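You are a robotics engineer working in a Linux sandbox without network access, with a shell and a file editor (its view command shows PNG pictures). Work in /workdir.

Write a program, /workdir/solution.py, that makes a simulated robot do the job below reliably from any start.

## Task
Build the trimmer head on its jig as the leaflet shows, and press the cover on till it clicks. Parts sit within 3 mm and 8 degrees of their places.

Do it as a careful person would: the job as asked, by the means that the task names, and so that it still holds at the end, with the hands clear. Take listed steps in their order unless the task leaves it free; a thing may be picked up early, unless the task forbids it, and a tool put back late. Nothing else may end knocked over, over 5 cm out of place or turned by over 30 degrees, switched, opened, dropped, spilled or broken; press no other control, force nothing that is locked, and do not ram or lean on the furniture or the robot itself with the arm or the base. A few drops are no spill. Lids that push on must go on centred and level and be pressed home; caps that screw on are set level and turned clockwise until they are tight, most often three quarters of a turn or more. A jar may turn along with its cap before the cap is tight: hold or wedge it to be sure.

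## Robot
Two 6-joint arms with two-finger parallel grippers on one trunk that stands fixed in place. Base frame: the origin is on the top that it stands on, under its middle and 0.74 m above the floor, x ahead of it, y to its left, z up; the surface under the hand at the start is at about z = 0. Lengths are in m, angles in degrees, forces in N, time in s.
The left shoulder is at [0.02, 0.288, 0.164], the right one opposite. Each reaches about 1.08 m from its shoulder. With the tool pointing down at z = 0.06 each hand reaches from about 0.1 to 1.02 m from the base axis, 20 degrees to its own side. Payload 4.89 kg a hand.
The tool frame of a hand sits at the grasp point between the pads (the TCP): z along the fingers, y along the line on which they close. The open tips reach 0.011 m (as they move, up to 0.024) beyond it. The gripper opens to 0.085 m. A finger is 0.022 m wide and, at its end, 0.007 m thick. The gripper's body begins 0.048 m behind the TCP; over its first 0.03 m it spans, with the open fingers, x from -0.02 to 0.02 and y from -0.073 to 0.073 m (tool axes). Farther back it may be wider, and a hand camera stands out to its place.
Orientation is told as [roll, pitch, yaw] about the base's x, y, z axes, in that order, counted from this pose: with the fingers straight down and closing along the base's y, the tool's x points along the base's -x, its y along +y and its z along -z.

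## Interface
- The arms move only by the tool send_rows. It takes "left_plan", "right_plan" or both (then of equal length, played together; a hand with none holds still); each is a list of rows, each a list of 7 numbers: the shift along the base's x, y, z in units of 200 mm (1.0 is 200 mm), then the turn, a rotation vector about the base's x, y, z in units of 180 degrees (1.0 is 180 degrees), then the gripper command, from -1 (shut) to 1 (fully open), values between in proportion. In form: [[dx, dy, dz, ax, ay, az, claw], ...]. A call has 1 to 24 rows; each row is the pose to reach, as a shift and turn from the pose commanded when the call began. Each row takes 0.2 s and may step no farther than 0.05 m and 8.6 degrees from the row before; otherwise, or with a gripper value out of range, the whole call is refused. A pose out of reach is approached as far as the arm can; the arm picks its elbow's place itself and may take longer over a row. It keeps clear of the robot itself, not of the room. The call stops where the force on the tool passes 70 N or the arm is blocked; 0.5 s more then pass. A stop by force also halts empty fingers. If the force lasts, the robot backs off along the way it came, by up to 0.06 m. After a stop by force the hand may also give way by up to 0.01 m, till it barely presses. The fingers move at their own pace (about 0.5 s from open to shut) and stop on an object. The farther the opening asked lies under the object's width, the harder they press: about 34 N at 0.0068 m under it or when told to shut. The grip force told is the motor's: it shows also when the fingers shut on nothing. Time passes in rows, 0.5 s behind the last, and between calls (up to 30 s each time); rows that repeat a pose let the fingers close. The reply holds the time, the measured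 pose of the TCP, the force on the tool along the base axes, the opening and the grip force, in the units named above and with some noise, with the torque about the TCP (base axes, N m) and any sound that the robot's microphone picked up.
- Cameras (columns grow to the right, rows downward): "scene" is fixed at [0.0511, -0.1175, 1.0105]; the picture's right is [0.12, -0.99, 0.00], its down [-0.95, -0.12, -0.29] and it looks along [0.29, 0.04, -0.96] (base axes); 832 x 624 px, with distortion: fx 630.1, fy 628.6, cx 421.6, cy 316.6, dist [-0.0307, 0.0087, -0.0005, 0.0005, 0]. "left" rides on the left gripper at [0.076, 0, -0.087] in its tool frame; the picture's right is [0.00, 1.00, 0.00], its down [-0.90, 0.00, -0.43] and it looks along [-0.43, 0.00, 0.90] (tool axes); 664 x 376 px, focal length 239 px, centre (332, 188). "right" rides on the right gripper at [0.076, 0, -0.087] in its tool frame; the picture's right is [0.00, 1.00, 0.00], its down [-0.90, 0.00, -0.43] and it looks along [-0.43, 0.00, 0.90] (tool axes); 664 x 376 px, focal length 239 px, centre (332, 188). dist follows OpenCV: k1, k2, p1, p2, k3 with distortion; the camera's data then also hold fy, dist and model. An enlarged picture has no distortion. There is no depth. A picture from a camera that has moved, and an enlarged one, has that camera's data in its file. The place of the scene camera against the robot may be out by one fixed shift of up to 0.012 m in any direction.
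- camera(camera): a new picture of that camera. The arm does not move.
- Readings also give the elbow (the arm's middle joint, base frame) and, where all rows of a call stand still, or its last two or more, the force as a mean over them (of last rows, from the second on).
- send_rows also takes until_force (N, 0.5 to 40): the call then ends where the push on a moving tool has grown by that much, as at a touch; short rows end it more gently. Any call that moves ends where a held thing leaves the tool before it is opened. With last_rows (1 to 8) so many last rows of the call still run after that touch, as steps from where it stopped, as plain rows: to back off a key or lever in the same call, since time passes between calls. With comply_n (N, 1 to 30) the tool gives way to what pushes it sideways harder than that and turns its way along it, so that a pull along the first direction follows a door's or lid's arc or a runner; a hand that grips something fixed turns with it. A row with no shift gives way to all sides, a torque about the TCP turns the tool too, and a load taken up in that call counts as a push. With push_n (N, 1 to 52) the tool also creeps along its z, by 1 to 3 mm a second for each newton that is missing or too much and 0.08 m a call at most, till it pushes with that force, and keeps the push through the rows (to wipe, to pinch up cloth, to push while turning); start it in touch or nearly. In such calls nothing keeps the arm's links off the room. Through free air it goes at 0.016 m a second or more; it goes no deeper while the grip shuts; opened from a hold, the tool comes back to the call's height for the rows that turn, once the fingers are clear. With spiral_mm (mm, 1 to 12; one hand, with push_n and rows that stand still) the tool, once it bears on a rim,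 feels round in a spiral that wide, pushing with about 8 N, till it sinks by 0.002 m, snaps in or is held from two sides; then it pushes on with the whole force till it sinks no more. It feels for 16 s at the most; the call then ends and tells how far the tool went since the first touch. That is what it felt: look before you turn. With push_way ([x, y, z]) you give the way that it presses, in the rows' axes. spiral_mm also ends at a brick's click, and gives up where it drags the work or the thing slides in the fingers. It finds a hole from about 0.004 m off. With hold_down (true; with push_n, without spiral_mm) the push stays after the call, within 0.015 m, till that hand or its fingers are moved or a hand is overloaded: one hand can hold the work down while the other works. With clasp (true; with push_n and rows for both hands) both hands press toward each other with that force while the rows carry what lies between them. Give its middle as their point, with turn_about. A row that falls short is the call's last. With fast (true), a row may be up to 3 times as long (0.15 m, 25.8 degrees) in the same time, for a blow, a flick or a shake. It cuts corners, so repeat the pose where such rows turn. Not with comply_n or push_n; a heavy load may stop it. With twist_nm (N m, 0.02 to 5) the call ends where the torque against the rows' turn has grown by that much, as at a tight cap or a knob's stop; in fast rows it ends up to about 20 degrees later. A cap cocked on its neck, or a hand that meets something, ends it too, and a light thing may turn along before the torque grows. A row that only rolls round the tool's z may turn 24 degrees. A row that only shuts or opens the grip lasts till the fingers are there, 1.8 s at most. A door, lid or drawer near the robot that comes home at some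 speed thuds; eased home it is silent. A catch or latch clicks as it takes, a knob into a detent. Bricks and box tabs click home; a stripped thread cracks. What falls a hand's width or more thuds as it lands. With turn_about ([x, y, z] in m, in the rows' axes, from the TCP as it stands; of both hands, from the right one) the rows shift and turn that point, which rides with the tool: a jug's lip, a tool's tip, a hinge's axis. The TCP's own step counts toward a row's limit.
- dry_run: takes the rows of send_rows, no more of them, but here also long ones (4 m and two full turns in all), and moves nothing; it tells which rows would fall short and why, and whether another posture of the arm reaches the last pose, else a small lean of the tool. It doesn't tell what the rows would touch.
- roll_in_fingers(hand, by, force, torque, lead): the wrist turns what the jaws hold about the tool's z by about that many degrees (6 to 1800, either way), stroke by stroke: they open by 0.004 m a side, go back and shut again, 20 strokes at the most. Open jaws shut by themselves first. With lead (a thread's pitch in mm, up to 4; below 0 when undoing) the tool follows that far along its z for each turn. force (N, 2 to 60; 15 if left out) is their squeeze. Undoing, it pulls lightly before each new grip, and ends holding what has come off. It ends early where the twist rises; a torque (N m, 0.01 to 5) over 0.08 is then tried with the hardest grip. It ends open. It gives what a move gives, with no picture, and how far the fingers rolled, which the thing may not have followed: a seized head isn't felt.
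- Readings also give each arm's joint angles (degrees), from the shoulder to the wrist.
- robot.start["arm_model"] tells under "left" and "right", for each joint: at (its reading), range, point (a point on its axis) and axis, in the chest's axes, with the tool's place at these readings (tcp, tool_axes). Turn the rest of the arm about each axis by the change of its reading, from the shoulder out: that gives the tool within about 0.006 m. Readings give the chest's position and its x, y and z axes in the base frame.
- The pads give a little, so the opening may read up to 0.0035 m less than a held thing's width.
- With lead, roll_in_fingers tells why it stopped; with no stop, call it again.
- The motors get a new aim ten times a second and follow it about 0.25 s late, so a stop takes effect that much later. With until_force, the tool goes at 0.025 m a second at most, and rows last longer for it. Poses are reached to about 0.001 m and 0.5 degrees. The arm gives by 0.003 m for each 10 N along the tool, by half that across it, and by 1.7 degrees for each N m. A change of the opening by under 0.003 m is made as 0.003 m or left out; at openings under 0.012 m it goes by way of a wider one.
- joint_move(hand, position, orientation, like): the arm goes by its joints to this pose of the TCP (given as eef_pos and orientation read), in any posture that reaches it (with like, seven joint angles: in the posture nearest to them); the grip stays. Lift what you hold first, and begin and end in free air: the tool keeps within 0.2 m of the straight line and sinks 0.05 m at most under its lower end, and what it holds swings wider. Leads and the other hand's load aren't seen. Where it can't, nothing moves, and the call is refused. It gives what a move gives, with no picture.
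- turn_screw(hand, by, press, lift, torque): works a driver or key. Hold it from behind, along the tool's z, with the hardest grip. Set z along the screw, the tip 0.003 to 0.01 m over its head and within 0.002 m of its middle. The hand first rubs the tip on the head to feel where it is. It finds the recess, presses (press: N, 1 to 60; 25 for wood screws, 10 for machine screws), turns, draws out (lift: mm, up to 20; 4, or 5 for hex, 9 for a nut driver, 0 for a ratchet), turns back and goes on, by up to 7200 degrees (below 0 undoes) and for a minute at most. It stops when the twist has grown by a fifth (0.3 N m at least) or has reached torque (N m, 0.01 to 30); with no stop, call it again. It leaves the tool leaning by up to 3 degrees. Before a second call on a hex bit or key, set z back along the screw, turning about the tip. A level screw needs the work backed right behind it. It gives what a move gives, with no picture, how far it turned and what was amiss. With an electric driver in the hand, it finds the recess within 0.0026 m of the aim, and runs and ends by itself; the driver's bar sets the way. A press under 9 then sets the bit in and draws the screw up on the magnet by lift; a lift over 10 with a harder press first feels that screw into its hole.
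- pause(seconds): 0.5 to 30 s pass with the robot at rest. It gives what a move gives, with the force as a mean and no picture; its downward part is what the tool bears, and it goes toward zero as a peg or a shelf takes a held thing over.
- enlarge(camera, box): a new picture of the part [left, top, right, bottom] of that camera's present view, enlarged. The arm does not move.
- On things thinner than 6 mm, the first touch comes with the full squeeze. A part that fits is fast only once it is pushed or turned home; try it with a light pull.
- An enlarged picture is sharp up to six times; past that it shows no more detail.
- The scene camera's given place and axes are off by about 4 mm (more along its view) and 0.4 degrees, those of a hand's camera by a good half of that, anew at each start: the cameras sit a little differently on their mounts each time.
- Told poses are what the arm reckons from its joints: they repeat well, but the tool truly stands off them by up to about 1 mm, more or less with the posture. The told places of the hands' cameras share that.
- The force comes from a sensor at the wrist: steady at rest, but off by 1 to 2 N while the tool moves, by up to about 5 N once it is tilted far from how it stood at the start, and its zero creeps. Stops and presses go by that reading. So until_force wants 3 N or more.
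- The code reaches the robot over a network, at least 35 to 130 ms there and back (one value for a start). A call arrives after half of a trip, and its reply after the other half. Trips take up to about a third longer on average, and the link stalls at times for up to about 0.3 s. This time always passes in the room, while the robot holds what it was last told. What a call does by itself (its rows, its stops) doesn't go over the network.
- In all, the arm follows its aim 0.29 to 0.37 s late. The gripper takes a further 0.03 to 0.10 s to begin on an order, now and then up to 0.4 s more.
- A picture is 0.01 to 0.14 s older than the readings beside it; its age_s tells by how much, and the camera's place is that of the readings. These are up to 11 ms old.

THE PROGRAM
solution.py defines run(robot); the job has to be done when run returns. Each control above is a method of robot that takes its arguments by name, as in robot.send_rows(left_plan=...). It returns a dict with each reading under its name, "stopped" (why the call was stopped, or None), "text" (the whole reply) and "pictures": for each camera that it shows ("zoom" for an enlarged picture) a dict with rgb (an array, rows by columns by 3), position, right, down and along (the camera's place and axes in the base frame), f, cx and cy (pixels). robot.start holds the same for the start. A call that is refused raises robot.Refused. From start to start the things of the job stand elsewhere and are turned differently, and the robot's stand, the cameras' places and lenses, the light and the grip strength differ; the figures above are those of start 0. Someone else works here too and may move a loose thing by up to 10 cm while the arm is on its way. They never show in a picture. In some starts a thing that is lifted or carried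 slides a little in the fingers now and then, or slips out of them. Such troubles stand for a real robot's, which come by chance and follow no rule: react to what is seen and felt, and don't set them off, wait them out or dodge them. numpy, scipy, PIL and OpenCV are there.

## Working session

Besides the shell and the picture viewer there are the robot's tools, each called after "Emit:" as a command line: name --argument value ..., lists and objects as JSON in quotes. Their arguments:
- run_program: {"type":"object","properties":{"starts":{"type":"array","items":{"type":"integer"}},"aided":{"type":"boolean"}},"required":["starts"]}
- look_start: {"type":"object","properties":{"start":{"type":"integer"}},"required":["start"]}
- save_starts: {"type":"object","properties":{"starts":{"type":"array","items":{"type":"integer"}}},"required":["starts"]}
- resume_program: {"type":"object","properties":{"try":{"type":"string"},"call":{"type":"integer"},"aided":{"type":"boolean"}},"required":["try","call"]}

Start 0 reads:
clock: 0.0
left_eef_pos: [0.5453, 0.1329, 0.3186]
left_orientation: [0.0, 0.0, -0.1]
left_contact_force: [0.0, 0.0, 0.0]
left_torque: [0.0, 0.0, 0.0]
left_width: 0.0851
left_grip_force: 0.0
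left_joint angles: [16.9, 7.6, 0.0, 86.0, 93.6, 90.0, 16.8]
left_elbow: [0.1119, 0.397, 0.585]
right_eef_pos: [0.6139, -0.3236, 0.2659]
right_orientation: [0.0, 0.0, 0.0]
right_contact_force: [0.0, 0.0, 0.0]
right_torque: [0.0, 0.0, 0.0]
right_width: 0.0851
right_grip_force: 0.0
right_joint angles: [-3.9, 8.3, 0.0, 92.9, 101.2, 90.0, -3.9]
right_elbow: [0.1221, -0.417, 0.5849]
chest position: [-0.0, -0.0001, 0.164]
chest axes: [[1.0, -0.0002, 0.0], [0.0002, 1.0, 0.0], [0.0, 0.0, 1.0]]
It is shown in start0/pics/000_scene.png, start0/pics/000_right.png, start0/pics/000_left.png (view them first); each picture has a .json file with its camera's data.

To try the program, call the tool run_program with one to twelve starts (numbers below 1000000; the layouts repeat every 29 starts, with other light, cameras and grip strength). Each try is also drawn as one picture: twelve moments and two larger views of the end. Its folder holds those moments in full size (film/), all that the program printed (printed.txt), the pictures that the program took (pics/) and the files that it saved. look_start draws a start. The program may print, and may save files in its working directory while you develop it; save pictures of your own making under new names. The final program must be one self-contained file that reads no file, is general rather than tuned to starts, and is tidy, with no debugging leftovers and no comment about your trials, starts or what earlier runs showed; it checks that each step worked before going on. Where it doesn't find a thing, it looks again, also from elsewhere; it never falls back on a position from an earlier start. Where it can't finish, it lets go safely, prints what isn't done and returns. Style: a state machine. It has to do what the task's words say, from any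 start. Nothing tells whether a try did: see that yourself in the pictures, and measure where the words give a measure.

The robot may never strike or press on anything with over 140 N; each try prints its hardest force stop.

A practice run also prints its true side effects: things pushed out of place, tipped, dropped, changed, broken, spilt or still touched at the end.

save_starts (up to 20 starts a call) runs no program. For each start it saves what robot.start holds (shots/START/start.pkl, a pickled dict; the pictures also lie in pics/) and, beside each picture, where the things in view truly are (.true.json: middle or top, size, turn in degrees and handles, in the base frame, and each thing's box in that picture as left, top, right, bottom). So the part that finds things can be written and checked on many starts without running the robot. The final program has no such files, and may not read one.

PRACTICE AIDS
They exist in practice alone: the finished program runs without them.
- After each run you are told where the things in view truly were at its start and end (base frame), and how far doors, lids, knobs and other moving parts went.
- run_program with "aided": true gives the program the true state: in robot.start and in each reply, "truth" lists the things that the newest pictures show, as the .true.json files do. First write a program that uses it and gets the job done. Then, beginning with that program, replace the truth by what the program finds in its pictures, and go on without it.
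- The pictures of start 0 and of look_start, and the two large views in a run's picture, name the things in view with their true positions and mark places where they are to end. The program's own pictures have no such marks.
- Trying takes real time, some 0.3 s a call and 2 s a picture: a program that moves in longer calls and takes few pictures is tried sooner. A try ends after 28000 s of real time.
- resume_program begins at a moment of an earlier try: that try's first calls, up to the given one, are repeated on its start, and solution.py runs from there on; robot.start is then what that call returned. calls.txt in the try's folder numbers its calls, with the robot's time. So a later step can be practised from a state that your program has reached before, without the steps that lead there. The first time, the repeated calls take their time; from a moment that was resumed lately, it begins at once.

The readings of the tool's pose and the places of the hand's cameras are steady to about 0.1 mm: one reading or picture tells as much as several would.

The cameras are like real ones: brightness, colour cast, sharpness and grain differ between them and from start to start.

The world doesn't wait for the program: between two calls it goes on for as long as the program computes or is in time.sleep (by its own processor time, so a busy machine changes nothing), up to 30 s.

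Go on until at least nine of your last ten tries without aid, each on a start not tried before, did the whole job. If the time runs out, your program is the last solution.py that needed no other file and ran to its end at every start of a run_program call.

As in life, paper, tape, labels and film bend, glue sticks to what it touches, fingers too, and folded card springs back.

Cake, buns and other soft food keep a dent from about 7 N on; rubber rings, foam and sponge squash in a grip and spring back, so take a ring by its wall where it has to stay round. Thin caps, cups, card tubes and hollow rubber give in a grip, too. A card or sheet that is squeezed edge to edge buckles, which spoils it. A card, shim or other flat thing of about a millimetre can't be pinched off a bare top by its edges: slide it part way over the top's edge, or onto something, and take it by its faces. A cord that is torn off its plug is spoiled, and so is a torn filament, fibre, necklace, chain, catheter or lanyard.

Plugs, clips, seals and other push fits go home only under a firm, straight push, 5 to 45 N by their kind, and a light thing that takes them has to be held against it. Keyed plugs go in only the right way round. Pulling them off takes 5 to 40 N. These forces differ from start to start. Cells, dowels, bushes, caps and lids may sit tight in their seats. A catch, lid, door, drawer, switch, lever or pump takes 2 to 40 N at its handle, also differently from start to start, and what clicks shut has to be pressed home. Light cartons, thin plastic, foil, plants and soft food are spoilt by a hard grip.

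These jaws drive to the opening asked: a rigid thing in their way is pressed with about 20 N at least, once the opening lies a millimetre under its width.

```bash
cd /workdir && ls -laR . | head -50 && cat start0/pics/*.json
```

```text
.:
total 16
drwxr-xr-x  4 agent agent 4096 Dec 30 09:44 .
drwxr-xr-x 22 root  root  4096 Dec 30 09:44 ..
drwxr-xr-x  2 agent agent 4096 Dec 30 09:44 pics
drwxr-xr-x  3 agent agent 4096 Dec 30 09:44 start0

./pics:
total 8
drwxr-xr-x 2 agent agent 4096 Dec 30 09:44 .
drwxr-xr-x 4 agent agent 4096 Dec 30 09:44 ..

./start0:
total 12
drwxr-xr-x 3 agent agent 4096 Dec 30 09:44 .
drwxr-xr-x 4 agent agent 4096 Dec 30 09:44 ..
drwxr-xr-x 2 agent agent 4096 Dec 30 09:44 pics

./start0/pics:
total 1400
drwxr-xr-x 2 agent agent   4096 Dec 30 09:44 .
drwxr-xr-x 3 agent agent   4096 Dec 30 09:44 ..
-rw-r--r-- 1 agent agent    196 Jan  1  1970 000_left.json
-rw-r--r-- 1 agent agent 341326 Jan  1  1970 000_left.png
-rw-r--r-- 1 agent agent    195 Jan  1  1970 000_right.json
-rw-r--r-- 1 agent agent 415550 Jan  1  1970 000_right.png
-rw-r--r-- 1 agent agent    277 Jan  1  1970 000_scene.json
-rw-r--r-- 1 agent agent 650737 Jan  1  1970 000_scene.png
{"position": [0.4683, 0.133, 0.4048], "right": [0.0038, 1.0, -0.0001], "down": [0.9027, -0.0034, 0.4302], "along": [0.4302, -0.0018, -0.9027], "f": 238.8, "cx": 332.0, "cy": 188.0, "age_s": 0.062}{"position": [0.538, -0.3236, 0.3523], "right": [0.0016, 1.0, -0.0009], "down": [0.903, -0.0011, 0.4297], "along": [0.4297, -0.0016, -0.903], "f": 238.8, "cx": 332.0, "cy": 188.0, "age_s": 0.063}{"position": [0.0511, -0.1175, 1.0105], "right": [0.1241, -0.9923, 0.0], "down": [-0.9497, -0.1188, -0.2899], "along": [0.2876, 0.036, -0.9571], "f": 630.1, "cx": 421.6, "cy": 316.6, "fy": 628.6, "dist": [-0.0307, 0.0087,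 -0.0005, 0.0005, 0], "model": "radial", "age_s": 0.088}
```

View /workdir/start0/pics/000_scene.png

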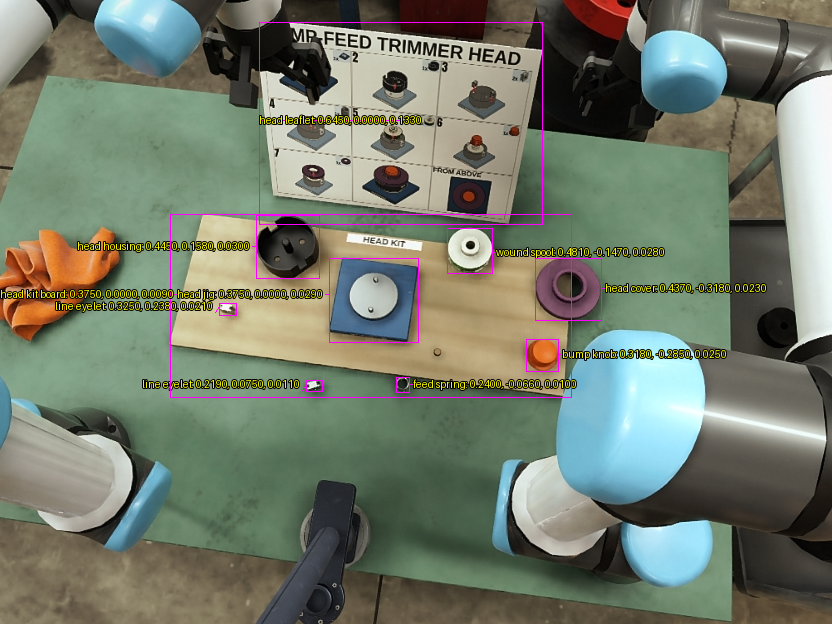

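View /workdir/start0/pics/000_right.png

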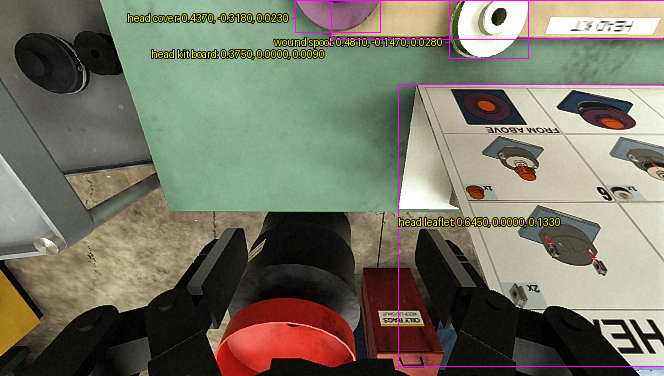

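View /workdir/start0/pics/000_left.png

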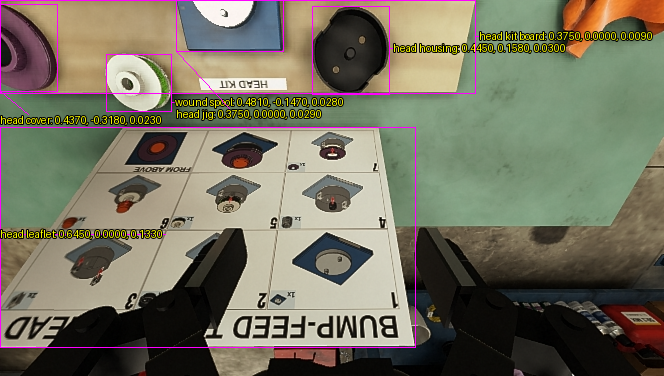

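Emit:
save_starts --starts '[0,1,2,3,4,5,6,7,8,9,10,11,12,13,14,15,16,17,18,19]'

```text
shots/0: start.pkl, pics/000_scene.true.json, pics/000_right.true.json, pics/000_left.true.json
shots/1: start.pkl, pics/000_scene.true.json, pics/000_right.true.json, pics/000_left.true.json
shots/2: start.pkl, pics/000_scene.true.json, pics/000_right.true.json, pics/000_left.true.json
shots/3: start.pkl, pics/000_scene.true.json, pics/000_right.true.json, pics/000_left.true.json
shots/4: start.pkl, pics/000_scene.true.json, pics/000_right.true.json, pics/000_left.true.json
shots/5: start.pkl, pics/000_scene.true.json, pics/000_right.true.json, pics/000_left.true.json
shots/6: start.pkl, pics/000_scene.true.json, pics/000_right.true.json, pics/000_left.true.json
shots/7: start.pkl, pics/000_scene.true.json, pics/000_right.true.json, pics/000_left.true.json
shots/8: start.pkl, pics/000_scene.true.json, pics/000_right.true.json, pics/000_left.true.json
shots/9: start.pkl, pics/000_scene.true.json, pics/000_right.true.json, pics/000_left.true.json
shots/10: start.pkl, pics/000_scene.true.json, pics/000_right.true.json, pics/000_left.true.json
shots/11: start.pkl, pics/000_scene.true.json, pics/000_right.true.json, pics/000_left.true.json
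shots/12: start.pkl, pics/000_scene.true.json, pics/000_right.true.json, pics/000_left.true.json
shots/13: start.pkl, pics/000_scene.true.json, pics/000_right.true.json, pics/000_left.true.json
shots/14: start.pkl, pics/000_scene.true.json, pics/000_right.true.json, pics/000_left.true.json
shots/15: start.pkl, pics/000_scene.true.json, pics/000_right.true.json, pics/000_left.true.json
shots/16: start.pkl, pics/000_scene.true.json, pics/000_right.true.json, pics/000_left.true.json
shots/17: start.pkl, pics/000_scene.true.json, pics/000_right.true.json, pics/000_left.true.json
shots/18: start.pkl, pics/000_scene.true.json, pics/000_right.true.json, pics/000_left.true.json
shots/19: start.pkl, pics/000_scene.true.json, pics/000_right.true.json, pics/000_left.true.json
```

```bash
cd /workdir && ls -R shots | head -30; ls pics | head -20; nproc; free -g; python3 -c "import cv2, numpy, scipy; print(cv2.__version__, numpy.__version__, scipy.__version__)"; python3 --version; pip list 2>/dev/null | head -50
```

```text
shots:
0
1
10
11
12
13
14
15
16
17
18
19
2
3
4
5
6
7
8
9

shots/0:
pics
start.pkl

shots/0/pics:
000_left.json
000_left.png
000_left.true.json
2
               total        used        free      shared  buff/cache   available
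Mem:               3           0           3           0           0           3
Swap:              0           0           0
4.12.0 2.3.5 1.16.1
Python 3.13.15
```

```bash
cd /workdir; cat shots/0/pics/000_scene.true.json; echo; python3 -c "
import pickle
d=pickle.load(open('shots/0/start.pkl','rb'))
for k,v in d.items():
    if k=='pictures':
        for c,p in v.items(): print(c,{a:(b if a!='rgb' else b.shape) for a,b in p.items()})
    else: print(k,':',v)
"
```

```text
{"time_s": 0.0, "things": [{"name": "head housing", "centre": [0.445, 0.158, 0.03], "size": [0.09, 0.1, 0.04], "yaw": -134.0, "tilt": 0, "foot_top_z": [0.01, 0.05], "box": [256, 215, 319, 278]}, {"name": "line eyelet", "centre": [0.325, 0.238, 0.021], "size": [0.01, 0.02, 0.022], "yaw": -4.0, "tilt": 0, "foot_top_z": [0.01, 0.032], "box": [219, 303, 236, 315]}, {"name": "line eyelet", "centre": [0.219, 0.075, 0.011], "size": [0.01, 0.02, 0.022], "yaw": -155.0, "tilt": 0, "foot_top_z": [0.0, 0.022], "box": [306, 380, 322, 391]}, {"name": "feed spring", "centre": [0.24, -0.066, 0.01], "size": [0.021, 0.021, 0.02], "yaw": 6.0, "tilt": 0, "foot_top_z": [0.0, 0.02], "box": [396, 377, 409, 392]}, {"name": "wound spool", "centre": [0.481, -0.147, 0.028], "size": [0.074, 0.074, 0.036], "yaw": 61.0, "tilt": 0, "foot_top_z": [0.01, 0.046], "box": [447, 228, 492, 273]}, {"name": "bump knob", "centre": [0.318, -0.285, 0.025], "size": [0.052, 0.052, 0.03], "yaw": -78.0, "tilt": 0, "foot_top_z": [0.01, 0.04], "box": [526, 339, 558, 371]}, {"name": "head cover", "centre": [0.437, -0.318, 0.023], "size": [0.108, 0.108, 0.026], "yaw": 165.0, "tilt": 0, "foot_top_z": [0.01, 0.036], "box": [535, 258, 601, 320]}, {"name": "head leaflet", "centre": [0.645, 0.0, 0.133], "size": [0.42, 0.193, 0.265], "yaw": -90.0, "tilt":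 0, "foot_top_z": [0.0, 0.265], "box": [259, 22, 542, 224]}, {"name": "head jig", "centre": [0.375, 0.0, 0.029], "size": [0.13, 0.13, 0.037], "yaw": -90.0, "tilt": 0, "foot_top_z": [0.01, 0.047], "box": [329, 258, 418, 342]}, {"name": "head kit board", "centre": [0.375, 0.0, 0.009], "size": [0.65, 0.24, 0.017], "yaw": -90.0, "tilt": 0, "foot_top_z": [0.0, 0.017], "box": [170, 214, 571, 397]}]}
stopped : None
text : clock: 0.0
left_eef_pos: [0.5453, 0.1329, 0.3186]
left_orientation: [0.0, 0.0, -0.1]
left_contact_force: [0.0, 0.0, 0.0]
left_torque: [0.0, 0.0, 0.0]
left_width: 0.0851
left_grip_force: 0.0
left_joint angles: [16.9, 7.6, 0.0, 86.0, 93.6, 90.0, 16.8]
left_elbow: [0.1119, 0.397, 0.585]
right_eef_pos: [0.6139, -0.3236, 0.2659]
right_orientation: [0.0, 0.0, 0.0]
right_contact_force: [0.0, 0.0, 0.0]
right_torque: [0.0, 0.0, 0.0]
right_width: 0.0851
right_grip_force: 0.0
right_joint angles: [-3.9, 8.3, 0.0, 92.9, 101.2, 90.0, -3.9]
right_elbow: [0.1221, -0.417, 0.5849]
chest position: [-0.0, -0.0001, 0.164]
chest axes: [[1.0, -0.0002, 0.0], [0.0002, 1.0, 0.0], [0.0, 0.0, 1.0]]
clock : 0.0
left_eef_pos : [0.5453, 0.1329, 0.3186]
left_orientation : [0.0, 0.0, -0.1]
left_contact_force : [0.0, 0.0, 0.0]
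left_torque : [0.0, 0.0, 0.0]
left_width : 0.0851
left_grip_force : 0.0
left_joint angles : [16.9, 7.6, 0.0, 86.0, 93.6, 90.0, 16.8]
left_elbow : [0.1119, 0.397, 0.585]
right_eef_pos : [0.6139, -0.3236, 0.2659]
right_orientation : [0.0, 0.0, 0.0]
right_contact_force : [0.0, 0.0, 0.0]
right_torque : [0.0, 0.0, 0.0]
right_width : 0.0851
right_grip_force : 0.0
right_joint angles : [-3.9, 8.3, 0.0, 92.9, 101.2, 90.0, -3.9]
right_elbow : [0.1221, -0.417, 0.5849]
chest position : [-0.0, -0.0001, 0.164]
chest axes : [[1.0, -0.0002, 0.0], [0.0002, 1.0, 0.0], [0.0, 0.0, 1.0]]
scene {'position': array([ 0.0511, -0.1175,  1.0105]), 'right': array([ 0.1241, -0.9923,  0.    ]), 'down': array([-0.9497, -0.1188, -0.2899]), 'along': array([ 0.2876,  0.036 , -0.9571]), 'f': 630.1, 'cx': 421.6, 'cy': 316.6, 'fy': 628.6, 'dist': array([-0.0307,  0.0087, -0.0005,  0.0005,  0.    ]), 'model': 'radial', 'age_s': 0.088, 'rgb': (624, 832, 3)}
right {'position': array([ 0.538 , -0.3236,  0.3523]), 'right': array([ 1.6e-03,  1.0e+00, -9.0e-04]), 'down': array([ 0.903 , -0.0011,  0.4297]), 'along': array([ 0.4297, -0.0016, -0.903 ]), 'f': 238.8, 'cx': 332.0, 'cy': 188.0, 'age_s': 0.063, 'rgb': (376, 664, 3)}
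left {'position': array([0.4683, 0.133 , 0.4048]), 'right': array([ 3.8e-03,  1.0e+00, -1.0e-04]), 'down': array([ 0.9027, -0.0034,  0.4302]), 'along': array([ 0.4302, -0.0018, -0.9027]), 'f': 238.8, 'cx': 332.0, 'cy': 188.0, 'age_s': 0.062, 'rgb': (376, 664, 3)}
arm_model : {'left': {'at': [16.87, 7.62, 0.0, 85.99, 93.64, 90.03, 16.77], 'range': [[-170.0, 170.0], [-95.0, 112.0], [0.0, 0.0], [2.0, 164.0], [-66.0, 273.0], [-170.0, 170.0], [-175.0, 175.0]], 'point': [[0.06, 0.42, 0.0], [0.0199, 0.2879, 0.0], [0.0199, 0.2879, 0.0], [0.1119, 0.3969, 0.4213], [0.4863, 0.2834, 0.3966], [0.4495, 0.1619, 0.3966], [0.5452, 0.1329, 0.2966]], 'axis': [[0.0, 0.0, -1.0], [0.2902, 0.957, 0.0], [0.0, 0.0, 0.0], [0.2902, 0.957, 0.0], [-0.2902, -0.957, 0.0], [0.957, -0.2902, 0.0005], [-0.0007, -0.0004, 1.0]], 'slides': [False, False, False, False, False, False, False], 'tcp': [0.5453, 0.1329, 0.1546], 'tool_axes': [[-1.0, 0.0018, -0.0007], [0.0018, 1.0, 0.0004], [0.0007, 0.0004, -1.0]]}, 'right': {'at': [-3.9, 8.32, 0.0, 92.93, 101.25, 90.02, -3.91], 'range': [[-170.0, 170.0], [-95.0, 112.0], [0.0, 0.0], [2.0, 164.0], [-66.0, 273.0], [-170.0, 170.0], [-175.0, 175.0]], 'point': [[0.06, -0.42, 0.0], [0.0694, -0.2823, 0.0], [0.0694, -0.2823, 0.0], [0.1218, -0.4172, 0.4206], [0.5054, -0.4434, 0.3441], [0.5141, -0.3167, 0.3441], [0.6138, -0.3235, 0.2441]], 'axis': [[0.0, 0.0, 1.0], [0.068, 0.9977, 0.0], [0.0, 0.0, 0.0], [0.068, 0.9977, 0.0], [-0.068, -0.9977, 0.0], [-0.9977, 0.068, 0.0], [-0.0001, -0.0004, -1.0]], 'slides': [False, False, False, False, False, False, False], 'tcp': [0.6138, -0.3236, 0.102], 'tool_axes': [[-1.0, -0.0002, 0.0001], [-0.0002, 1.0, -0.0004], [-0.0001, -0.0004, -1.0]]}}
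```

Emit:
save_starts --starts '[20,21,22,23,24,25,26,27,28]'

```text
shots/20: start.pkl, pics/000_scene.true.json, pics/000_right.true.json, pics/000_left.true.json
shots/21: start.pkl, pics/000_scene.true.json, pics/000_right.true.json, pics/000_left.true.json
shots/22: start.pkl, pics/000_scene.true.json, pics/000_right.true.json, pics/000_left.true.json
shots/23: start.pkl, pics/000_scene.true.json, pics/000_right.true.json, pics/000_left.true.json
shots/24: start.pkl, pics/000_scene.true.json, pics/000_right.true.json, pics/000_left.true.json
shots/25: start.pkl, pics/000_scene.true.json, pics/000_right.true.json, pics/000_left.true.json
shots/26: start.pkl, pics/000_scene.true.json, pics/000_right.true.json, pics/000_left.true.json
shots/27: start.pkl, pics/000_scene.true.json, pics/000_right.true.json, pics/000_left.true.json
shots/28: start.pkl, pics/000_scene.true.json, pics/000_right.true.json, pics/000_left.true.json
```

```bash
cd /workdir && mkdir -p tools scratch && cat > tools/montage.py <<'E'
import sys, cv2, numpy as np
def montage(files, cols, w, out, labels=None):
    ims=[]
    for i,f in enumerate(files):
        im=cv2.imread(f) if isinstance(f,str) else f
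        h=int(im.shape[0]*w/im.shape[1])
        im=cv2.resize(im,(w,h),interpolation=cv2.INTER_AREA if w<im.shape[1] else cv2.INTER_CUBIC)
        if labels: cv2.putText(im,str(labels[i]),(4,16),0,0.55,(0,255,255),2)
        ims.append(im)
    H=max(i.shape[0] for i in ims)
    rows=(len(ims)+cols-1)//cols
    M=np.zeros((rows*H,cols*w,3),np.uint8)
    for i,im in enumerate(ims):
        M[(i//cols)*H:(i//cols)*H+im.shape[0],(i%cols)*w:(i%cols+1)*w]=im
    cv2.imwrite(out,M)
if __name__=='__main__':
    import os
    fs=sys.argv[4:]
    montage(fs,int(sys.argv[2]),int(sys.argv[3]),sys.argv[1],[os.path.basename(f) for f in fs])
E
python3 - <<'E'
import sys; sys.path.insert(0,'tools')
from montage import montage
montage([f'shots/{i}/pics/000_scene.png' for i in range(1,10)],3,620,'scratch/m1.png',list(range(1,10)))
import json,pickle
for i in range(29):
    t=json.load(open(f'shots/{i}/pics/000_scene.true.json'))
    d=pickle.load(open(f'shots/{i}/start.pkl','rb'))
    print(i,'L',d['left_eef_pos'],'R',d['right_eef_pos'],'cam',d['pictures']['scene']['position'], d['chest position'])
    print('    ','; '.join(f"{x['name'].split()[-1]} {x['centre']} {x['yaw']:.0f}"+(f" T{x['tilt']}" if x['tilt'] else '') for x in t['things']))
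E
```

```text
0 L [0.5453, 0.1329, 0.3186] R [0.6139, -0.3236, 0.2659] cam [ 0.0511 -0.1175  1.0105] [-0.0, -0.0001, 0.164]
     housing [0.445, 0.158, 0.03] -134; eyelet [0.325, 0.238, 0.021] -4; eyelet [0.219, 0.075, 0.011] -155; spring [0.24, -0.066, 0.01] 6; spool [0.481, -0.147, 0.028] 61; knob [0.318, -0.285, 0.025] -78; cover [0.437, -0.318, 0.023] 165; leaflet [0.645, 0.0, 0.133] -90; jig [0.375, 0.0, 0.029] -90; board [0.375, 0.0, 0.009] -90
1 L [0.5067, 0.2402, 0.3277] R [0.6408, -0.2491, 0.2606] cam [-0.0987 -0.0043  0.8264] [0.0001, 0.0001, 0.1641]
     housing [0.406, 0.196, 0.03] -101; eyelet [0.227, 0.121, 0.021] -24; eyelet [0.314, 0.326, 0.021] -162; spring [0.166, -0.064, 0.01] 115; spool [0.375, -0.09, 0.028] -90; knob [0.306, -0.188, 0.025] 178; cover [0.377, -0.3, 0.02] 71 T7; leaflet [0.597, 0.012, 0.133] -88; jig [0.325, 0.05, 0.029] -90; board [0.325, 0.05, 0.009] -90
2 L [0.6259, 0.3613, 0.3308] R [0.5663, -0.2018, 0.3141] cam [0.1221 0.2281 1.0157] [-0.0001, 0.0, 0.1639]
     housing [0.405, 0.238, 0.03] -80; eyelet [0.242, 0.129, 0.011] -165; eyelet [0.361, 0.328, 0.021] -141; spring [0.228, -0.079, 0.01] 1; spool [0.425, -0.09, 0.028] -90; knob [0.333, -0.248, 0.025] -94; cover [0.473, -0.246, 0.021] 68 T9; leaflet [0.635, 0.084, 0.133] -91; jig [0.375, 0.05, 0.029] -90; board [0.375, 0.05, 0.009] -90
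3 L [0.5099, 0.2343, 0.3597] R [0.5414, -0.1476, 0.3238] cam [-0.0509  0.0718  0.9896] [-0.0001, -0.0001, 0.164]
     housing [0.41, 0.205, 0.03] -90; eyelet [0.399, 0.279, 0.021] 13; eyelet [0.259, 0.148, 0.021] -72; spring [0.239, 0.046, 0.01] 34; spool [0.425, -0.09, 0.028] -90; knob [0.315, -0.165, 0.025] -90; cover [0.521, -0.235, 0.019] 7 T7; leaflet [0.616, 0.096, 0.133] -88; jig [0.375, 0.05, 0.029] -90; board [0.375, 0.05, 0.009] -90
4 L [0.523, 0.2032, 0.3221] R [0.5055, -0.2431, 0.3186] cam [0.0438 0.0374 0.9899] [0.0, -0.0001, 0.1639]
     housing [0.36, 0.155, 0.03] -90; eyelet [0.265, 0.098, 0.021] -131; eyelet [0.316, 0.233, 0.021] 39; spring [0.186, 0.037, 0.01] -154; spool [0.343, -0.211, 0.028] 17; knob [0.178, -0.18, 0.015] 149; cover [0.376, -0.342, 0.021] -165 T8; leaflet [0.583, 0.013, 0.133] -95; jig [0.325, 0.0, 0.029] -90; board [0.325, 0.0, 0.009] -90
5 L [0.5195, 0.2113, 0.3295] R [0.5333, -0.1734, 0.3413] cam [ 0.1119 -0.3013  1.0031] [-0.0, 0.0002, 0.164]
     housing [0.457, 0.248, 0.03] -6; eyelet [0.22, 0.104, 0.011] -61; eyelet [0.317, 0.215, 0.021] 19; spring [0.281, -0.034, 0.02] -56; spool [0.475, -0.109, 0.028] 152; knob [0.332, -0.236, 0.025] -47; cover [0.494, -0.286, 0.019] -34 T6; leaflet [0.644, 0.086, 0.133] -90; jig [0.375, 0.05, 0.029] -90; board [0.375, 0.05, 0.009] -90
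6 L [0.5489, 0.1165, 0.34] R [0.4917, -0.2704, 0.3337] cam [ 0.0091 -0.2359  0.9904] [0.0, -0.0001, 0.1641]
     housing [0.429, 0.096, 0.03] 15; eyelet [0.41, 0.191, 0.021] 88; eyelet [0.362, 0.23, 0.021] 41; spring [0.244, -0.024, 0.01] 136; spool [0.439, -0.202, 0.028] 89; knob [0.387, -0.306, 0.025] 51; cover [0.498, -0.385, 0.019] 83 T6; leaflet [0.622, 0.064, 0.133] -90; jig [0.375, -0.05, 0.029] -90; board [0.375, -0.05, 0.009] -90
7 L [0.5672, 0.3478, 0.2797] R [0.527, -0.1914, 0.3379] cam [ 0.0162 -0.6697  0.6172] [0.0002, 0.0001, 0.164]Traceback (most recent call last):
  File "<stdin>", line 9, in <module>
  File "<stdin>", line 9, in <genexpr>
KeyError: 'yaw'
```

View /workdir/scratch/m1.png

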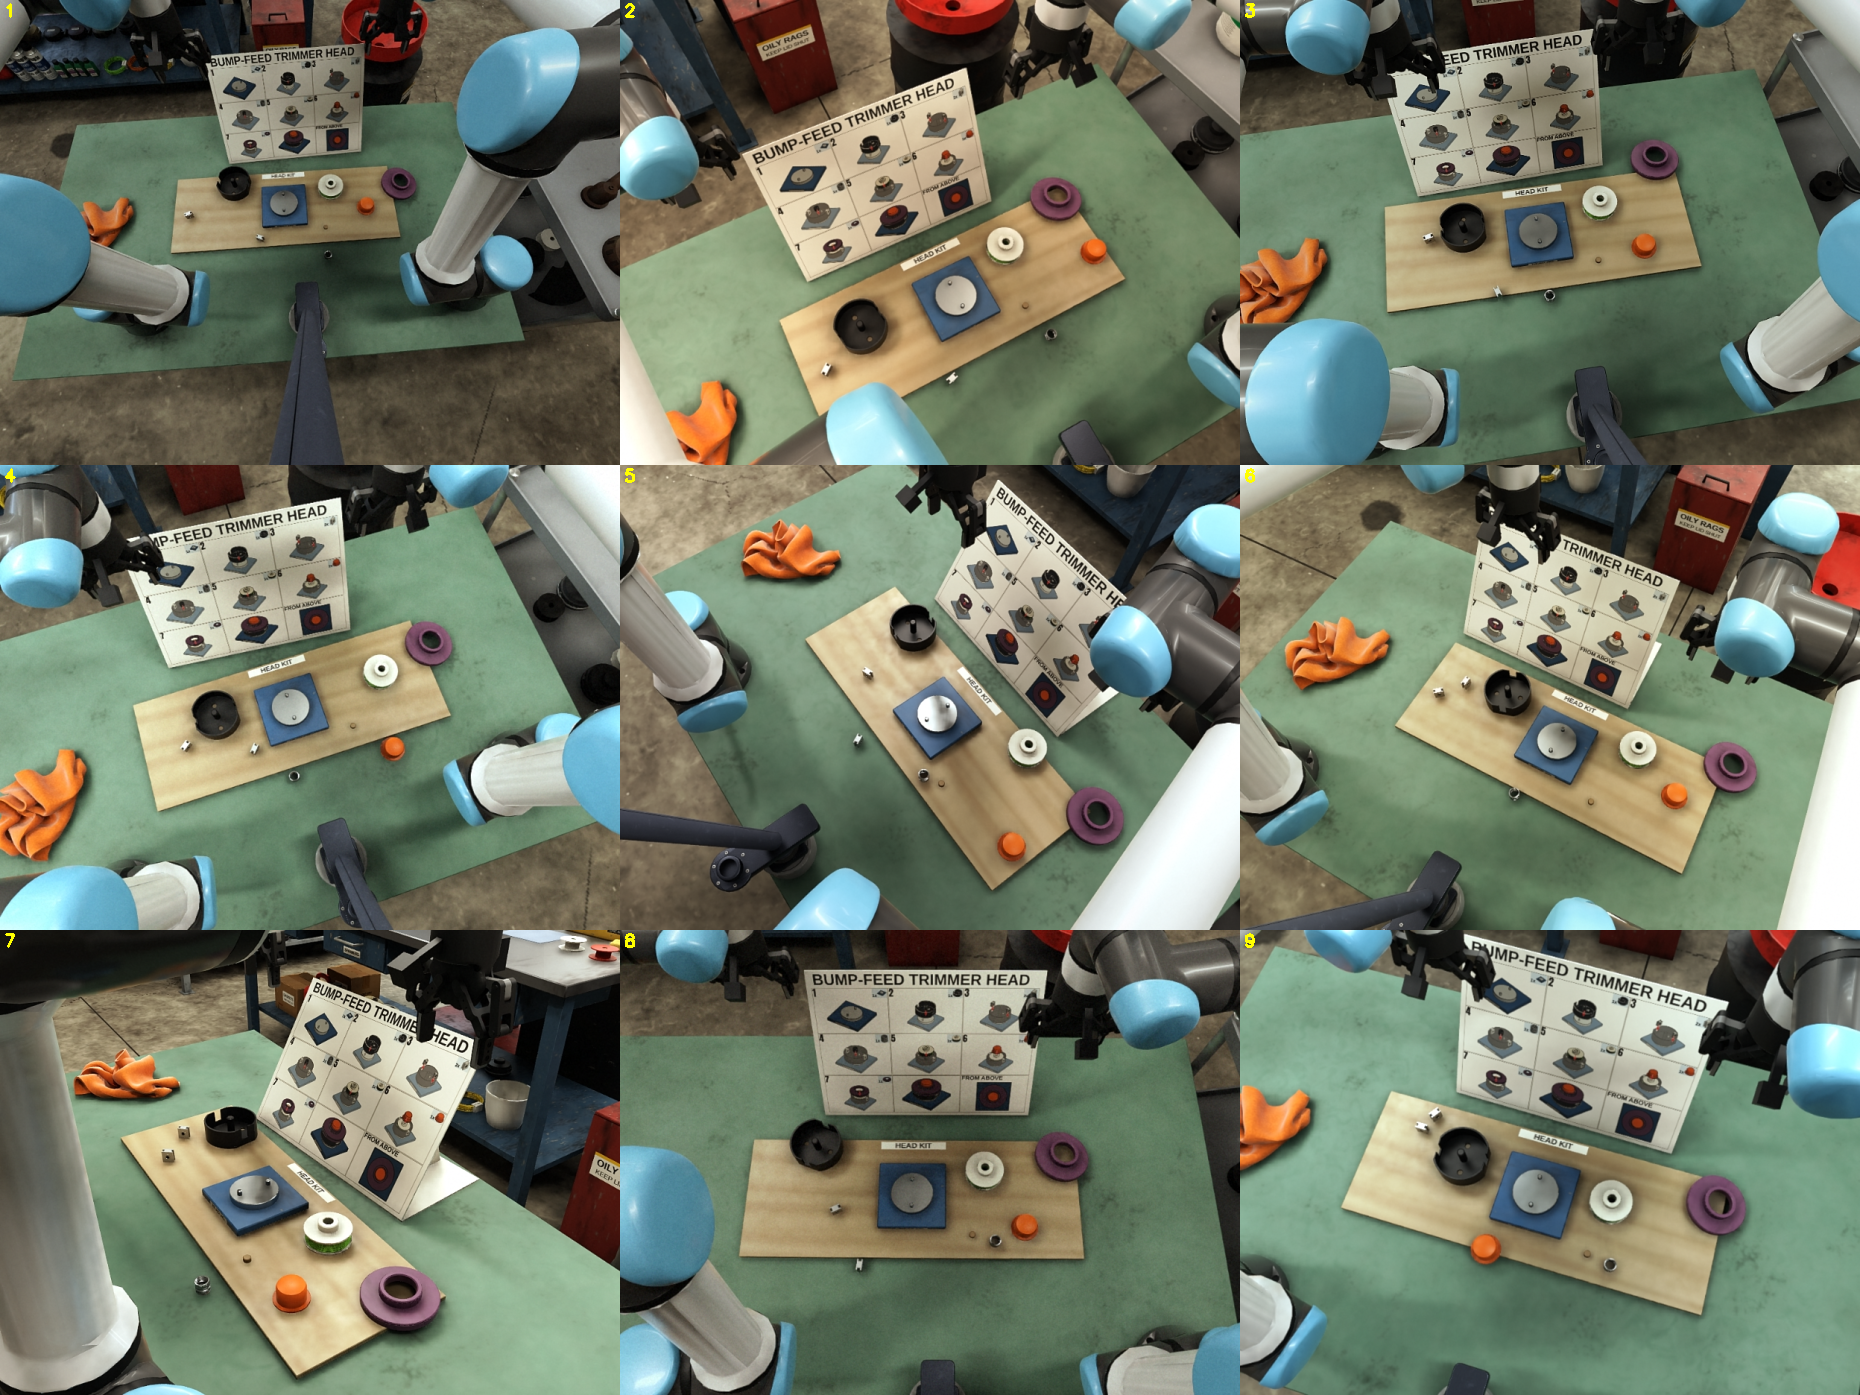

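```bash
cd /workdir && python3 - <<'E'
import json,pickle
for i in range(7,29):
    t=json.load(open(f'shots/{i}/pics/000_scene.true.json'))
    d=pickle.load(open(f'shots/{i}/start.pkl','rb'))
    print(i,'L',d['left_eef_pos'],'R',d['right_eef_pos'],'cam',d['pictures']['scene']['position'],d['pictures']['scene']['f'],d['pictures']['scene']['rgb'].shape,d['pictures']['left']['f'],d['pictures']['left']['rgb'].shape)
    print('    ','; '.join(f"{x['name'].split()[-1]} {x.get('centre')} {x.get('yaw')}"+(f" T{x['tilt']}" if x.get('tilt') else '') if 'yaw' in x else str(x) for x in t['things']))
E
cat > solution.py <<'E'
import numpy as np, cv2
def run(robot):
    for box in ([265,45,365,125],[345,50,445,125],[435,55,540,130],[265,95,365,160],[345,100,445,170],[430,110,530,175],[265,140,365,205],[345,145,445,215],[425,160,525,225]):
        r=robot.enlarge(camera='scene',box=box)
    print(r['text'])
    print({k:v for k,v in r['pictures']['zoom'].items() if k!='rgb'}, r['pictures']['zoom']['rgb'].shape)
    r=robot.enlarge(camera='left',box=[280,225,400,300])
    print({k:v for k,v in r['pictures']['zoom'].items() if k!='rgb'}, r['pictures']['zoom']['rgb'].shape)
    r=robot.enlarge(camera='left',box=[300,0,400,100])
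    print({k:v for k,v in r['pictures']['zoom'].items() if k!='rgb'}, r['pictures']['zoom']['rgb'].shape)
    r=robot.send_rows(left_plan=[[-0.2*i,0.0,0,0,0,0,1] for i in range(1,5)])
    print(r['text']); print(r.keys(), r['pictures'].keys())
    r=robot.camera(camera='left')
    print(r['text']); print(r.keys(), r['pictures'].keys())
E
```

```text
7 L [0.5672, 0.3478, 0.2797] R [0.527, -0.1914, 0.3379] cam [ 0.0162 -0.6697  0.6172] 815.7 (624, 832, 3) 238.8 (376, 664, 3)
     housing [0.44, 0.265, 0.03] -81.0; eyelet [0.36, 0.307, 0.021] -134.0; eyelet [0.304, 0.246, 0.021] -127.0; spring [0.224, -0.076, 0.01] 24.0; spool [0.425, -0.09, 0.028] -90.0; knob [0.315, -0.165, 0.025] -90.0; cover [0.436, -0.246, 0.023] -100.0; leaflet [0.629, 0.106, 0.133] -85.0; jig [0.375, 0.05, 0.029] -90.0; {'name': 'towel', 'centre': [0.338, 0.604, 0.022], 'corners': [[0.449, 0.548, 0.003], [0.302, 0.706, 0.016], [0.23, 0.609, 0.008], [0.394, 0.501, 0.006]], 'top_z': 0.067, 'own_corners': [[0.307, 0.686, 0.003], [0.23, 0.609, 0.008], [0.449, 0.548, 0.003], [0.395, 0.674, 0.021]], 'lies_open': 0.25, 'box': [99, 159, 241, 226]}; board [0.375, 0.05, 0.009] -90.0
8 L [0.6679, 0.3073, 0.2558] R [0.5289, -0.1869, 0.3223] cam [0.0711 0.004  1.0017] 723.8 (624, 832, 3) 238.8 (376, 664, 3)
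     housing [0.476, 0.241, 0.03] -21.0; eyelet [0.24, 0.145, 0.011] -96.0; eyelet [0.345, 0.195, 0.021] 25.0; spring [0.286, -0.107, 0.02] -177.0; spool [0.425, -0.09, 0.028] -90.0; knob [0.315, -0.165, 0.025] -90.0; cover [0.46, -0.247, 0.022] 37.0 T10; leaflet [0.65, 0.025, 0.133] -90.0; jig [0.375, 0.05, 0.029] -90.0; board [0.375, 0.05, 0.009] -90.0
9 L [0.5835, 0.1934, 0.2652] R [0.5033, -0.2483, 0.3623] cam [ 0.113  -0.1099  0.9811] 771.0 (624, 832, 3) 238.8 (376, 664, 3)
     housing [0.403, 0.145, 0.03] 94.0; eyelet [0.436, 0.236, 0.021] -1.0; eyelet [0.468, 0.222, 0.021] 56.0; spring [0.291, -0.157, 0.02] 82.0; spool [0.398, -0.13, 0.028] -115.0; knob [0.259, 0.054, 0.025] -107.0; cover [0.448, -0.311, 0.022] -25.0 T10; leaflet [0.623, -0.005, 0.133] -91.0; jig [0.375, 0.0, 0.029] -90.0; board [0.375, 0.0, 0.009] -90.0
10 L [0.5114, 0.2313, 0.3307] R [0.5958, -0.1945, 0.3264] cam [0.1217 0.0333 0.9793] 724.3 (624, 832, 3) 238.8 (376, 664, 3)
     housing [0.41, 0.155, 0.03] -90.0; eyelet [0.246, 0.089, 0.011] -27.0; eyelet [0.448, 0.243, 0.021] -115.0; spring [0.269, -0.002, 0.02] -12.0; spool [0.446, -0.134, 0.028] 28.0; knob [0.321, -0.273, 0.025] 58.0; cover [0.509, -0.279, 0.02] -177.0 T8; leaflet [0.636, 0.014, 0.133] -87.0; jig [0.375, 0.0, 0.029] -90.0; board [0.375, 0.0, 0.009] -90.0
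11 L [0.6526, 0.4288, 0.3152] R [0.6119, -0.2286, 0.2654] cam [ 0.035  -0.0814  1.0939] 631.8 (624, 832, 3) 238.8 (376, 664, 3)
     housing [0.337, 0.243, 0.03] -108.0; eyelet [0.277, 0.369, 0.021] 42.0; eyelet [0.227, 0.189, 0.021] -80.0; spring [0.152, 0.087, 0.01] -109.0; spool [0.43, -0.059, 0.028] 155.0; knob [0.259, -0.015, 0.025] 135.0; cover [0.402, -0.239, 0.02] -46.0 T8; leaflet [0.597, 0.088, 0.133] -89.0
12 L [0.655, 0.394, 0.258] R [0.5278, -0.1893, 0.3059] cam [ 0.098  -0.1135  1.036 ] 688.1 (624, 832, 3) 238.8 (376, 664, 3)
     housing [0.455, 0.22, 0.03] 149.0; eyelet [0.32, 0.212, 0.021] -15.0; eyelet [0.326, 0.268, 0.021] -89.0; spring [0.268, -0.006, 0.02] 72.0; spool [0.425, -0.09, 0.028] -90.0; knob [0.337, -0.245, 0.025] 86.0; cover [0.454, -0.232, 0.023] 61.0; leaflet [0.645, 0.05, 0.133] -90.0; jig [0.375, 0.05, 0.029] -90.0; board [0.375, 0.05, 0.009] -90.0; {'name': 'towel', 'centre': [0.338, 0.604, 0.022], 'corners': [[0.449, 0.548, 0.003], [0.302, 0.706, 0.016], [0.23, 0.609, 0.008], [0.394, 0.501, 0.006]], 'top_z': 0.067, 'own_corners': [[0.307, 0.686, 0.003], [0.23, 0.609, 0.008], [0.449, 0.548, 0.003], [0.395, 0.674, 0.021]], 'lies_open': 0.25, 'box': [75, 230, 156, 321]}
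13 L [0.5525, 0.0944, 0.3223] R [0.5301, -0.3351, 0.2917] cam [-0.0118 -0.7208  0.6437] 756.3 (624, 832, 3) 238.8 (376, 664, 3)
     housing [0.419, 0.192, 0.03] -107.0; eyelet [0.308, 0.259, 0.021] 126.0; eyelet [0.278, 0.067, 0.021] 112.0; spring [0.236, -0.102, 0.01] 90.0 T90; spool [0.375, -0.151, 0.028] -164.0; knob [0.351, -0.239, 0.025] 95.0; cover [0.402, -0.355, 0.019] 93.0 T7; leaflet [0.627, 0.045, 0.133] -88.0; jig [0.375, 0.0, 0.029] -90.0; board [0.375, 0.0, 0.009] -90.0
14 L [0.5251, 0.1977, 0.3552] R [0.5685, -0.3714, 0.284] cam [0.1555 0.5791 0.6739] 815.7 (624, 832, 3) 238.8 (376, 664, 3)
     housing [0.421, 0.203, 0.03] 92.0; eyelet [0.33, 0.235, 0.021] 38.0; eyelet [0.333, 0.1, 0.021] -178.0; spring [0.228, 0.024, 0.01] -90.0 T90; spool [0.445, -0.167, 0.028] 113.0; knob [0.322, -0.162, 0.025] 145.0; cover [0.418, -0.342, 0.021] -93.0 T8; leaflet [0.623, -0.107, 0.133] -93.0; jig [0.375, 0.0, 0.029] -90.0; board [0.375, 0.0, 0.009] -90.0
15 L [0.4868, 0.2791, 0.2703] R [0.5946, -0.2184, 0.3163] cam [ 0.0897 -0.0442  1.0331] 736.8 (624, 832, 3) 238.8 (376, 664, 3)
     housing [0.455, 0.265, 0.03] 43.0; eyelet [0.303, 0.298, 0.021] -170.0; eyelet [0.229, 0.162, 0.01] 72.0 T90; spring [0.244, 0.064, 0.01] 2.0; spool [0.425, -0.09, 0.028] -90.0; knob [0.323, -0.26, 0.025] 43.0; cover [0.458, -0.245, 0.022] -141.0 T10; leaflet [0.645, 0.05, 0.133] -90.0; jig [0.375, 0.05, 0.029] -90.0; board [0.375, 0.05, 0.009] -90.0; {'name': 'towel', 'centre': [0.338, 0.604, 0.022], 'corners': [[0.449, 0.548, 0.003], [0.302, 0.706, 0.016], [0.23, 0.609, 0.008], [0.394, 0.501, 0.006]], 'top_z': 0.067, 'own_corners': [[0.307, 0.686, 0.003], [0.23, 0.609, 0.008], [0.449, 0.548, 0.003], [0.395, 0.674, 0.021]], 'lies_open': 0.25, 'box': [-3, 182, 112, 309]}
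16 L [0.6106, 0.2333, 0.3395] R [0.6859, -0.3405, 0.2603] cam [0.1914 0.6534 0.6346] 761.0 (624, 832, 3) 238.8 (376, 664, 3)
     housing [0.434, 0.184, 0.03] -80.0; eyelet [0.277, 0.102, 0.021] -158.0; eyelet [0.311, 0.16, 0.021] -105.0; spring [0.229, -0.026, 0.01] -93.0; spool [0.425, -0.14, 0.028] -90.0; knob [0.318, -0.155, 0.025] -138.0; cover [0.319, -0.291, 0.023] -112.0; leaflet [0.638, 0.045, 0.133] -90.0
17 L [0.4924, 0.3616, 0.2782] R [0.5323, -0.1788, 0.36] cam [ 0.0713 -0.0042  1.016 ] 805.5 (624, 832, 3) 238.8 (376, 664, 3)
     housing [0.384, 0.231, 0.03] 169.0; eyelet [0.276, 0.214, 0.021] 31.0; eyelet [0.287, 0.325, 0.021] -1.0; spring [0.157, 0.036, 0.01] -94.0; spool [0.375, -0.09, 0.028] -90.0; knob [0.256, -0.125, 0.025] 176.0; cover [0.369, -0.27, 0.023] -74.0; leaflet [0.577, 0.018, 0.133] -85.0; {'name': 'towel', 'centre': [0.288, 0.604, 0.022], 'corners': [[0.399, 0.548, 0.003], [0.252, 0.706, 0.016], [0.18, 0.609, 0.008], [0.344, 0.501, 0.006]], 'top_z': 0.067, 'own_corners': [[0.257, 0.686, 0.003], [0.18, 0.609, 0.008], [0.399, 0.548, 0.003], [0.345, 0.674, 0.021]], 'lies_open': 0.25, 'box': [-4, 272, 69, 390]}; jig [0.325, 0.05, 0.029] -90.0; board [0.325, 0.05, 0.009] -90.0
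18 L [0.5904, 0.139, 0.2854] R [0.5986, -0.3321, 0.3481] cam [ 0.0536 -0.868   0.4304] 815.7 (624, 832, 3) 238.8 (376, 664, 3)
     housing [0.4, 0.166, 0.03] -9.0; eyelet [0.309, 0.266, 0.021] -17.0; eyelet [0.219, 0.048, 0.021] 119.0; spring [0.169, -0.142, 0.01] 77.0; spool [0.451, -0.076, 0.027] -90.0 T15; knob [0.273, -0.271, 0.025] 119.0; cover [0.399, -0.273, 0.023] -70.0; leaflet [0.595, 0.0, 0.133] -90.0; jig [0.325, 0.0, 0.029] -90.0; board [0.325, 0.0, 0.009] -90.0
19 L [0.5293, 0.1844, 0.3114] R [0.5351, -0.2811, 0.3541] cam [ 0.0536 -0.7297  0.6418] 815.7 (624, 832, 3) 238.8 (376, 664, 3)
     housing [0.47, 0.266, 0.03] -115.0; eyelet [0.288, 0.098, 0.021] -150.0; eyelet [0.324, -0.05, 0.021] 128.0; spring [0.223, -0.044, 0.01] 12.0; spool [0.477, -0.107, 0.028] -144.0; knob [0.324, -0.203, 0.025] 14.0; cover [0.479, -0.283, 0.019] -44.0 T7; leaflet [0.645, 0.05, 0.133] -90.0; jig [0.375, 0.05, 0.029] -90.0; board [0.375, 0.05, 0.009] -90.0
20 L [0.5113, 0.2295, 0.3315] R [0.5516, -0.2605, 0.3166] cam [0.0372 0.3794 0.8892] 731.6 (624, 832, 3) 238.8 (376, 664, 3)
     housing [0.469, 0.249, 0.03] -173.0; eyelet [0.305, 0.213, 0.021] -81.0; eyelet [0.335, 0.174, 0.021] 149.0; spring [0.279, 0.077, 0.02] -173.0; spool [0.401, -0.087, 0.028] -90.0; knob [0.315, -0.165, 0.025] -90.0; cover [0.457, -0.27, 0.021] 75.0 T8; leaflet [0.648, 0.093, 0.133] -88.0; jig [0.375, 0.05, 0.029] -90.0; board [0.375, 0.05, 0.009] -90.0
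21 L [0.5424, 0.1424, 0.3029] R [0.5145, -0.2239, 0.2807] cam [-0.0673 -0.7301  0.6012] 815.7 (624, 832, 3) 238.8 (376, 664, 3)
     housing [0.466, 0.195, 0.03] -139.0; eyelet [0.348, 0.241, 0.021] 123.0; eyelet [0.333, 0.096, 0.021] -90.0; spring [0.258, -0.174, 0.02] 49.0; spool [0.449, -0.16, 0.028] 2.0; knob [0.331, -0.208, 0.025] -135.0; cover [0.428, -0.35, 0.02] 113.0 T7; leaflet [0.645, 0.0, 0.133] -90.0; jig [0.375, 0.0, 0.029] -90.0; board [0.375, 0.0, 0.009] -90.0
22 L [0.5131, 0.3992, 0.3429] R [0.5479, -0.1197, 0.2598] cam [0.0851 0.131  1.0388] 687.5 (624, 832, 3) 238.8 (376, 664, 3)
     housing [0.387, 0.26, 0.03] -76.0; eyelet [0.186, 0.161, 0.011] 97.0; eyelet [0.293, 0.258, 0.021] -36.0; spring [0.163, -0.045, 0.01] -167.0; spool [0.341, -0.041, 0.028] 156.0; knob [0.441, -0.124, 0.025] 82.0; cover [0.297, -0.229, 0.022] -120.0 T10; leaflet [0.591, 0.074, 0.133] -90.0; jig [0.325, 0.1, 0.029] -90.0; board [0.325, 0.1, 0.009] -90.0
23 L [0.5578, 0.273, 0.2925] R [0.5507, -0.1065, 0.2675] cam [-0.03   -0.0697  0.9796] 772.8 (624, 832, 3) 238.8 (376, 664, 3)
     housing [0.353, 0.242, 0.03] 11.0; eyelet [0.213, 0.133, 0.021] -150.0; eyelet [0.269, 0.299, 0.021] 172.0; spring [0.206, 0.066, 0.02] -30.0; spool [0.333, -0.07, 0.028] 84.0; knob [0.265, -0.165, 0.025] -90.0; cover [0.31, -0.293, 0.021] -89.0 T8; leaflet [0.579, 0.068, 0.133] -87.0; jig [0.325, 0.05, 0.029] -90.0; board [0.325, 0.05, 0.009] -90.0
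24 L [0.5494, 0.1134, 0.3225] R [0.6153, -0.3161, 0.3394] cam [ 0.1392 -0.7062  0.6912] 815.7 (624, 832, 3) 238.8 (376, 664, 3)
     housing [0.41, 0.155, 0.03] -90.0; eyelet [0.421, 0.229, 0.021] 0.0; eyelet [0.319, 0.114, 0.021] 76.0; spring [0.213, -0.025, 0.01] -25.0; spool [0.425, -0.14, 0.028] -90.0; knob [0.311, -0.174, 0.025] 27.0; cover [0.423, -0.319, 0.023] 47.0; leaflet [0.65, -0.055, 0.133] -89.0; jig [0.375, 0.0, 0.029] -90.0; board [0.375, 0.0, 0.009] -90.0
25 L [0.6083, 0.3252, 0.2542] R [0.5627, -0.2191, 0.3601] cam [-0.0088 -0.0632  0.9926] 783.7 (624, 832, 3) 238.8 (376, 664, 3)
     housing [0.412, 0.213, 0.03] 112.0; eyelet [0.213, 0.101, 0.021] 125.0; eyelet [0.325, 0.277, 0.021] -28.0; spring [0.181, 0.026, 0.01] -92.0 T90; spool [0.432, -0.14, 0.028] 18.0; knob [0.276, -0.201, 0.025] 130.0; cover [0.404, -0.286, 0.023] 123.0; leaflet [0.597, 0.009, 0.133] -91.0
26 L [0.5453, 0.1308, 0.2691] R [0.5832, -0.2673, 0.3555] cam [ 0.1603 -0.7493  0.6151] 803.8 (624, 832, 3) 238.8 (376, 664, 3)
     housing [0.465, 0.168, 0.03] 87.0; eyelet [0.31, 0.288, 0.021] 162.0; eyelet [0.298, 0.096, 0.021] 22.0; spring [0.231, -0.07, 0.01] -91.0 T90; spool [0.477, -0.13, 0.028] 73.0; knob [0.288, -0.186, 0.025] 171.0; cover [0.43, -0.295, 0.023] -111.0; leaflet [0.646, -0.001, 0.133] -88.0; jig [0.375, 0.0, 0.029] -90.0; board [0.375, 0.0, 0.009] -90.0
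27 L [0.6062, 0.2149, 0.2903] R [0.5122, -0.2298, 0.3432] cam [-0.1081 -0.6642  0.6203] 768.3 (624, 832, 3) 238.8 (376, 664, 3)
     housing [0.47, 0.153, 0.03] 176.0; eyelet [0.372, 0.22, 0.021] 58.0; spring [0.243, -0.097, 0.01] -58.0; spool [0.425, -0.14, 0.028] -90.0; knob [0.316, -0.194, 0.025] -139.0; cover [0.43, -0.315, 0.023] 170.0; leaflet [0.641, 0.0, 0.133] -92.0; jig [0.375, 0.0, 0.029] -90.0; board [0.375, 0.0, 0.009] -90.0
28 L [0.537, 0.3152, 0.2914] R [0.5444, -0.1351, 0.2632] cam [0.1469 0.1252 1.0342] 796.5 (624, 832, 3) 238.8 (376, 664, 3)
     housing [0.476, 0.25, 0.03] -83.0; eyelet [0.31, 0.189, 0.021] 140.0; eyelet [0.347, 0.339, 0.021] 45.0; spring [0.236, 0.068, 0.01] -178.0; spool [0.461, -0.112, 0.028] 14.0; knob [0.322, -0.089, 0.025] 25.0; cover [0.468, -0.249, 0.019] 147.0 T6; leaflet [0.645, 0.1, 0.133] -90.0; jig [0.375, 0.1, 0.029] -90.0; board [0.375, 0.1, 0.009] -90.0
```

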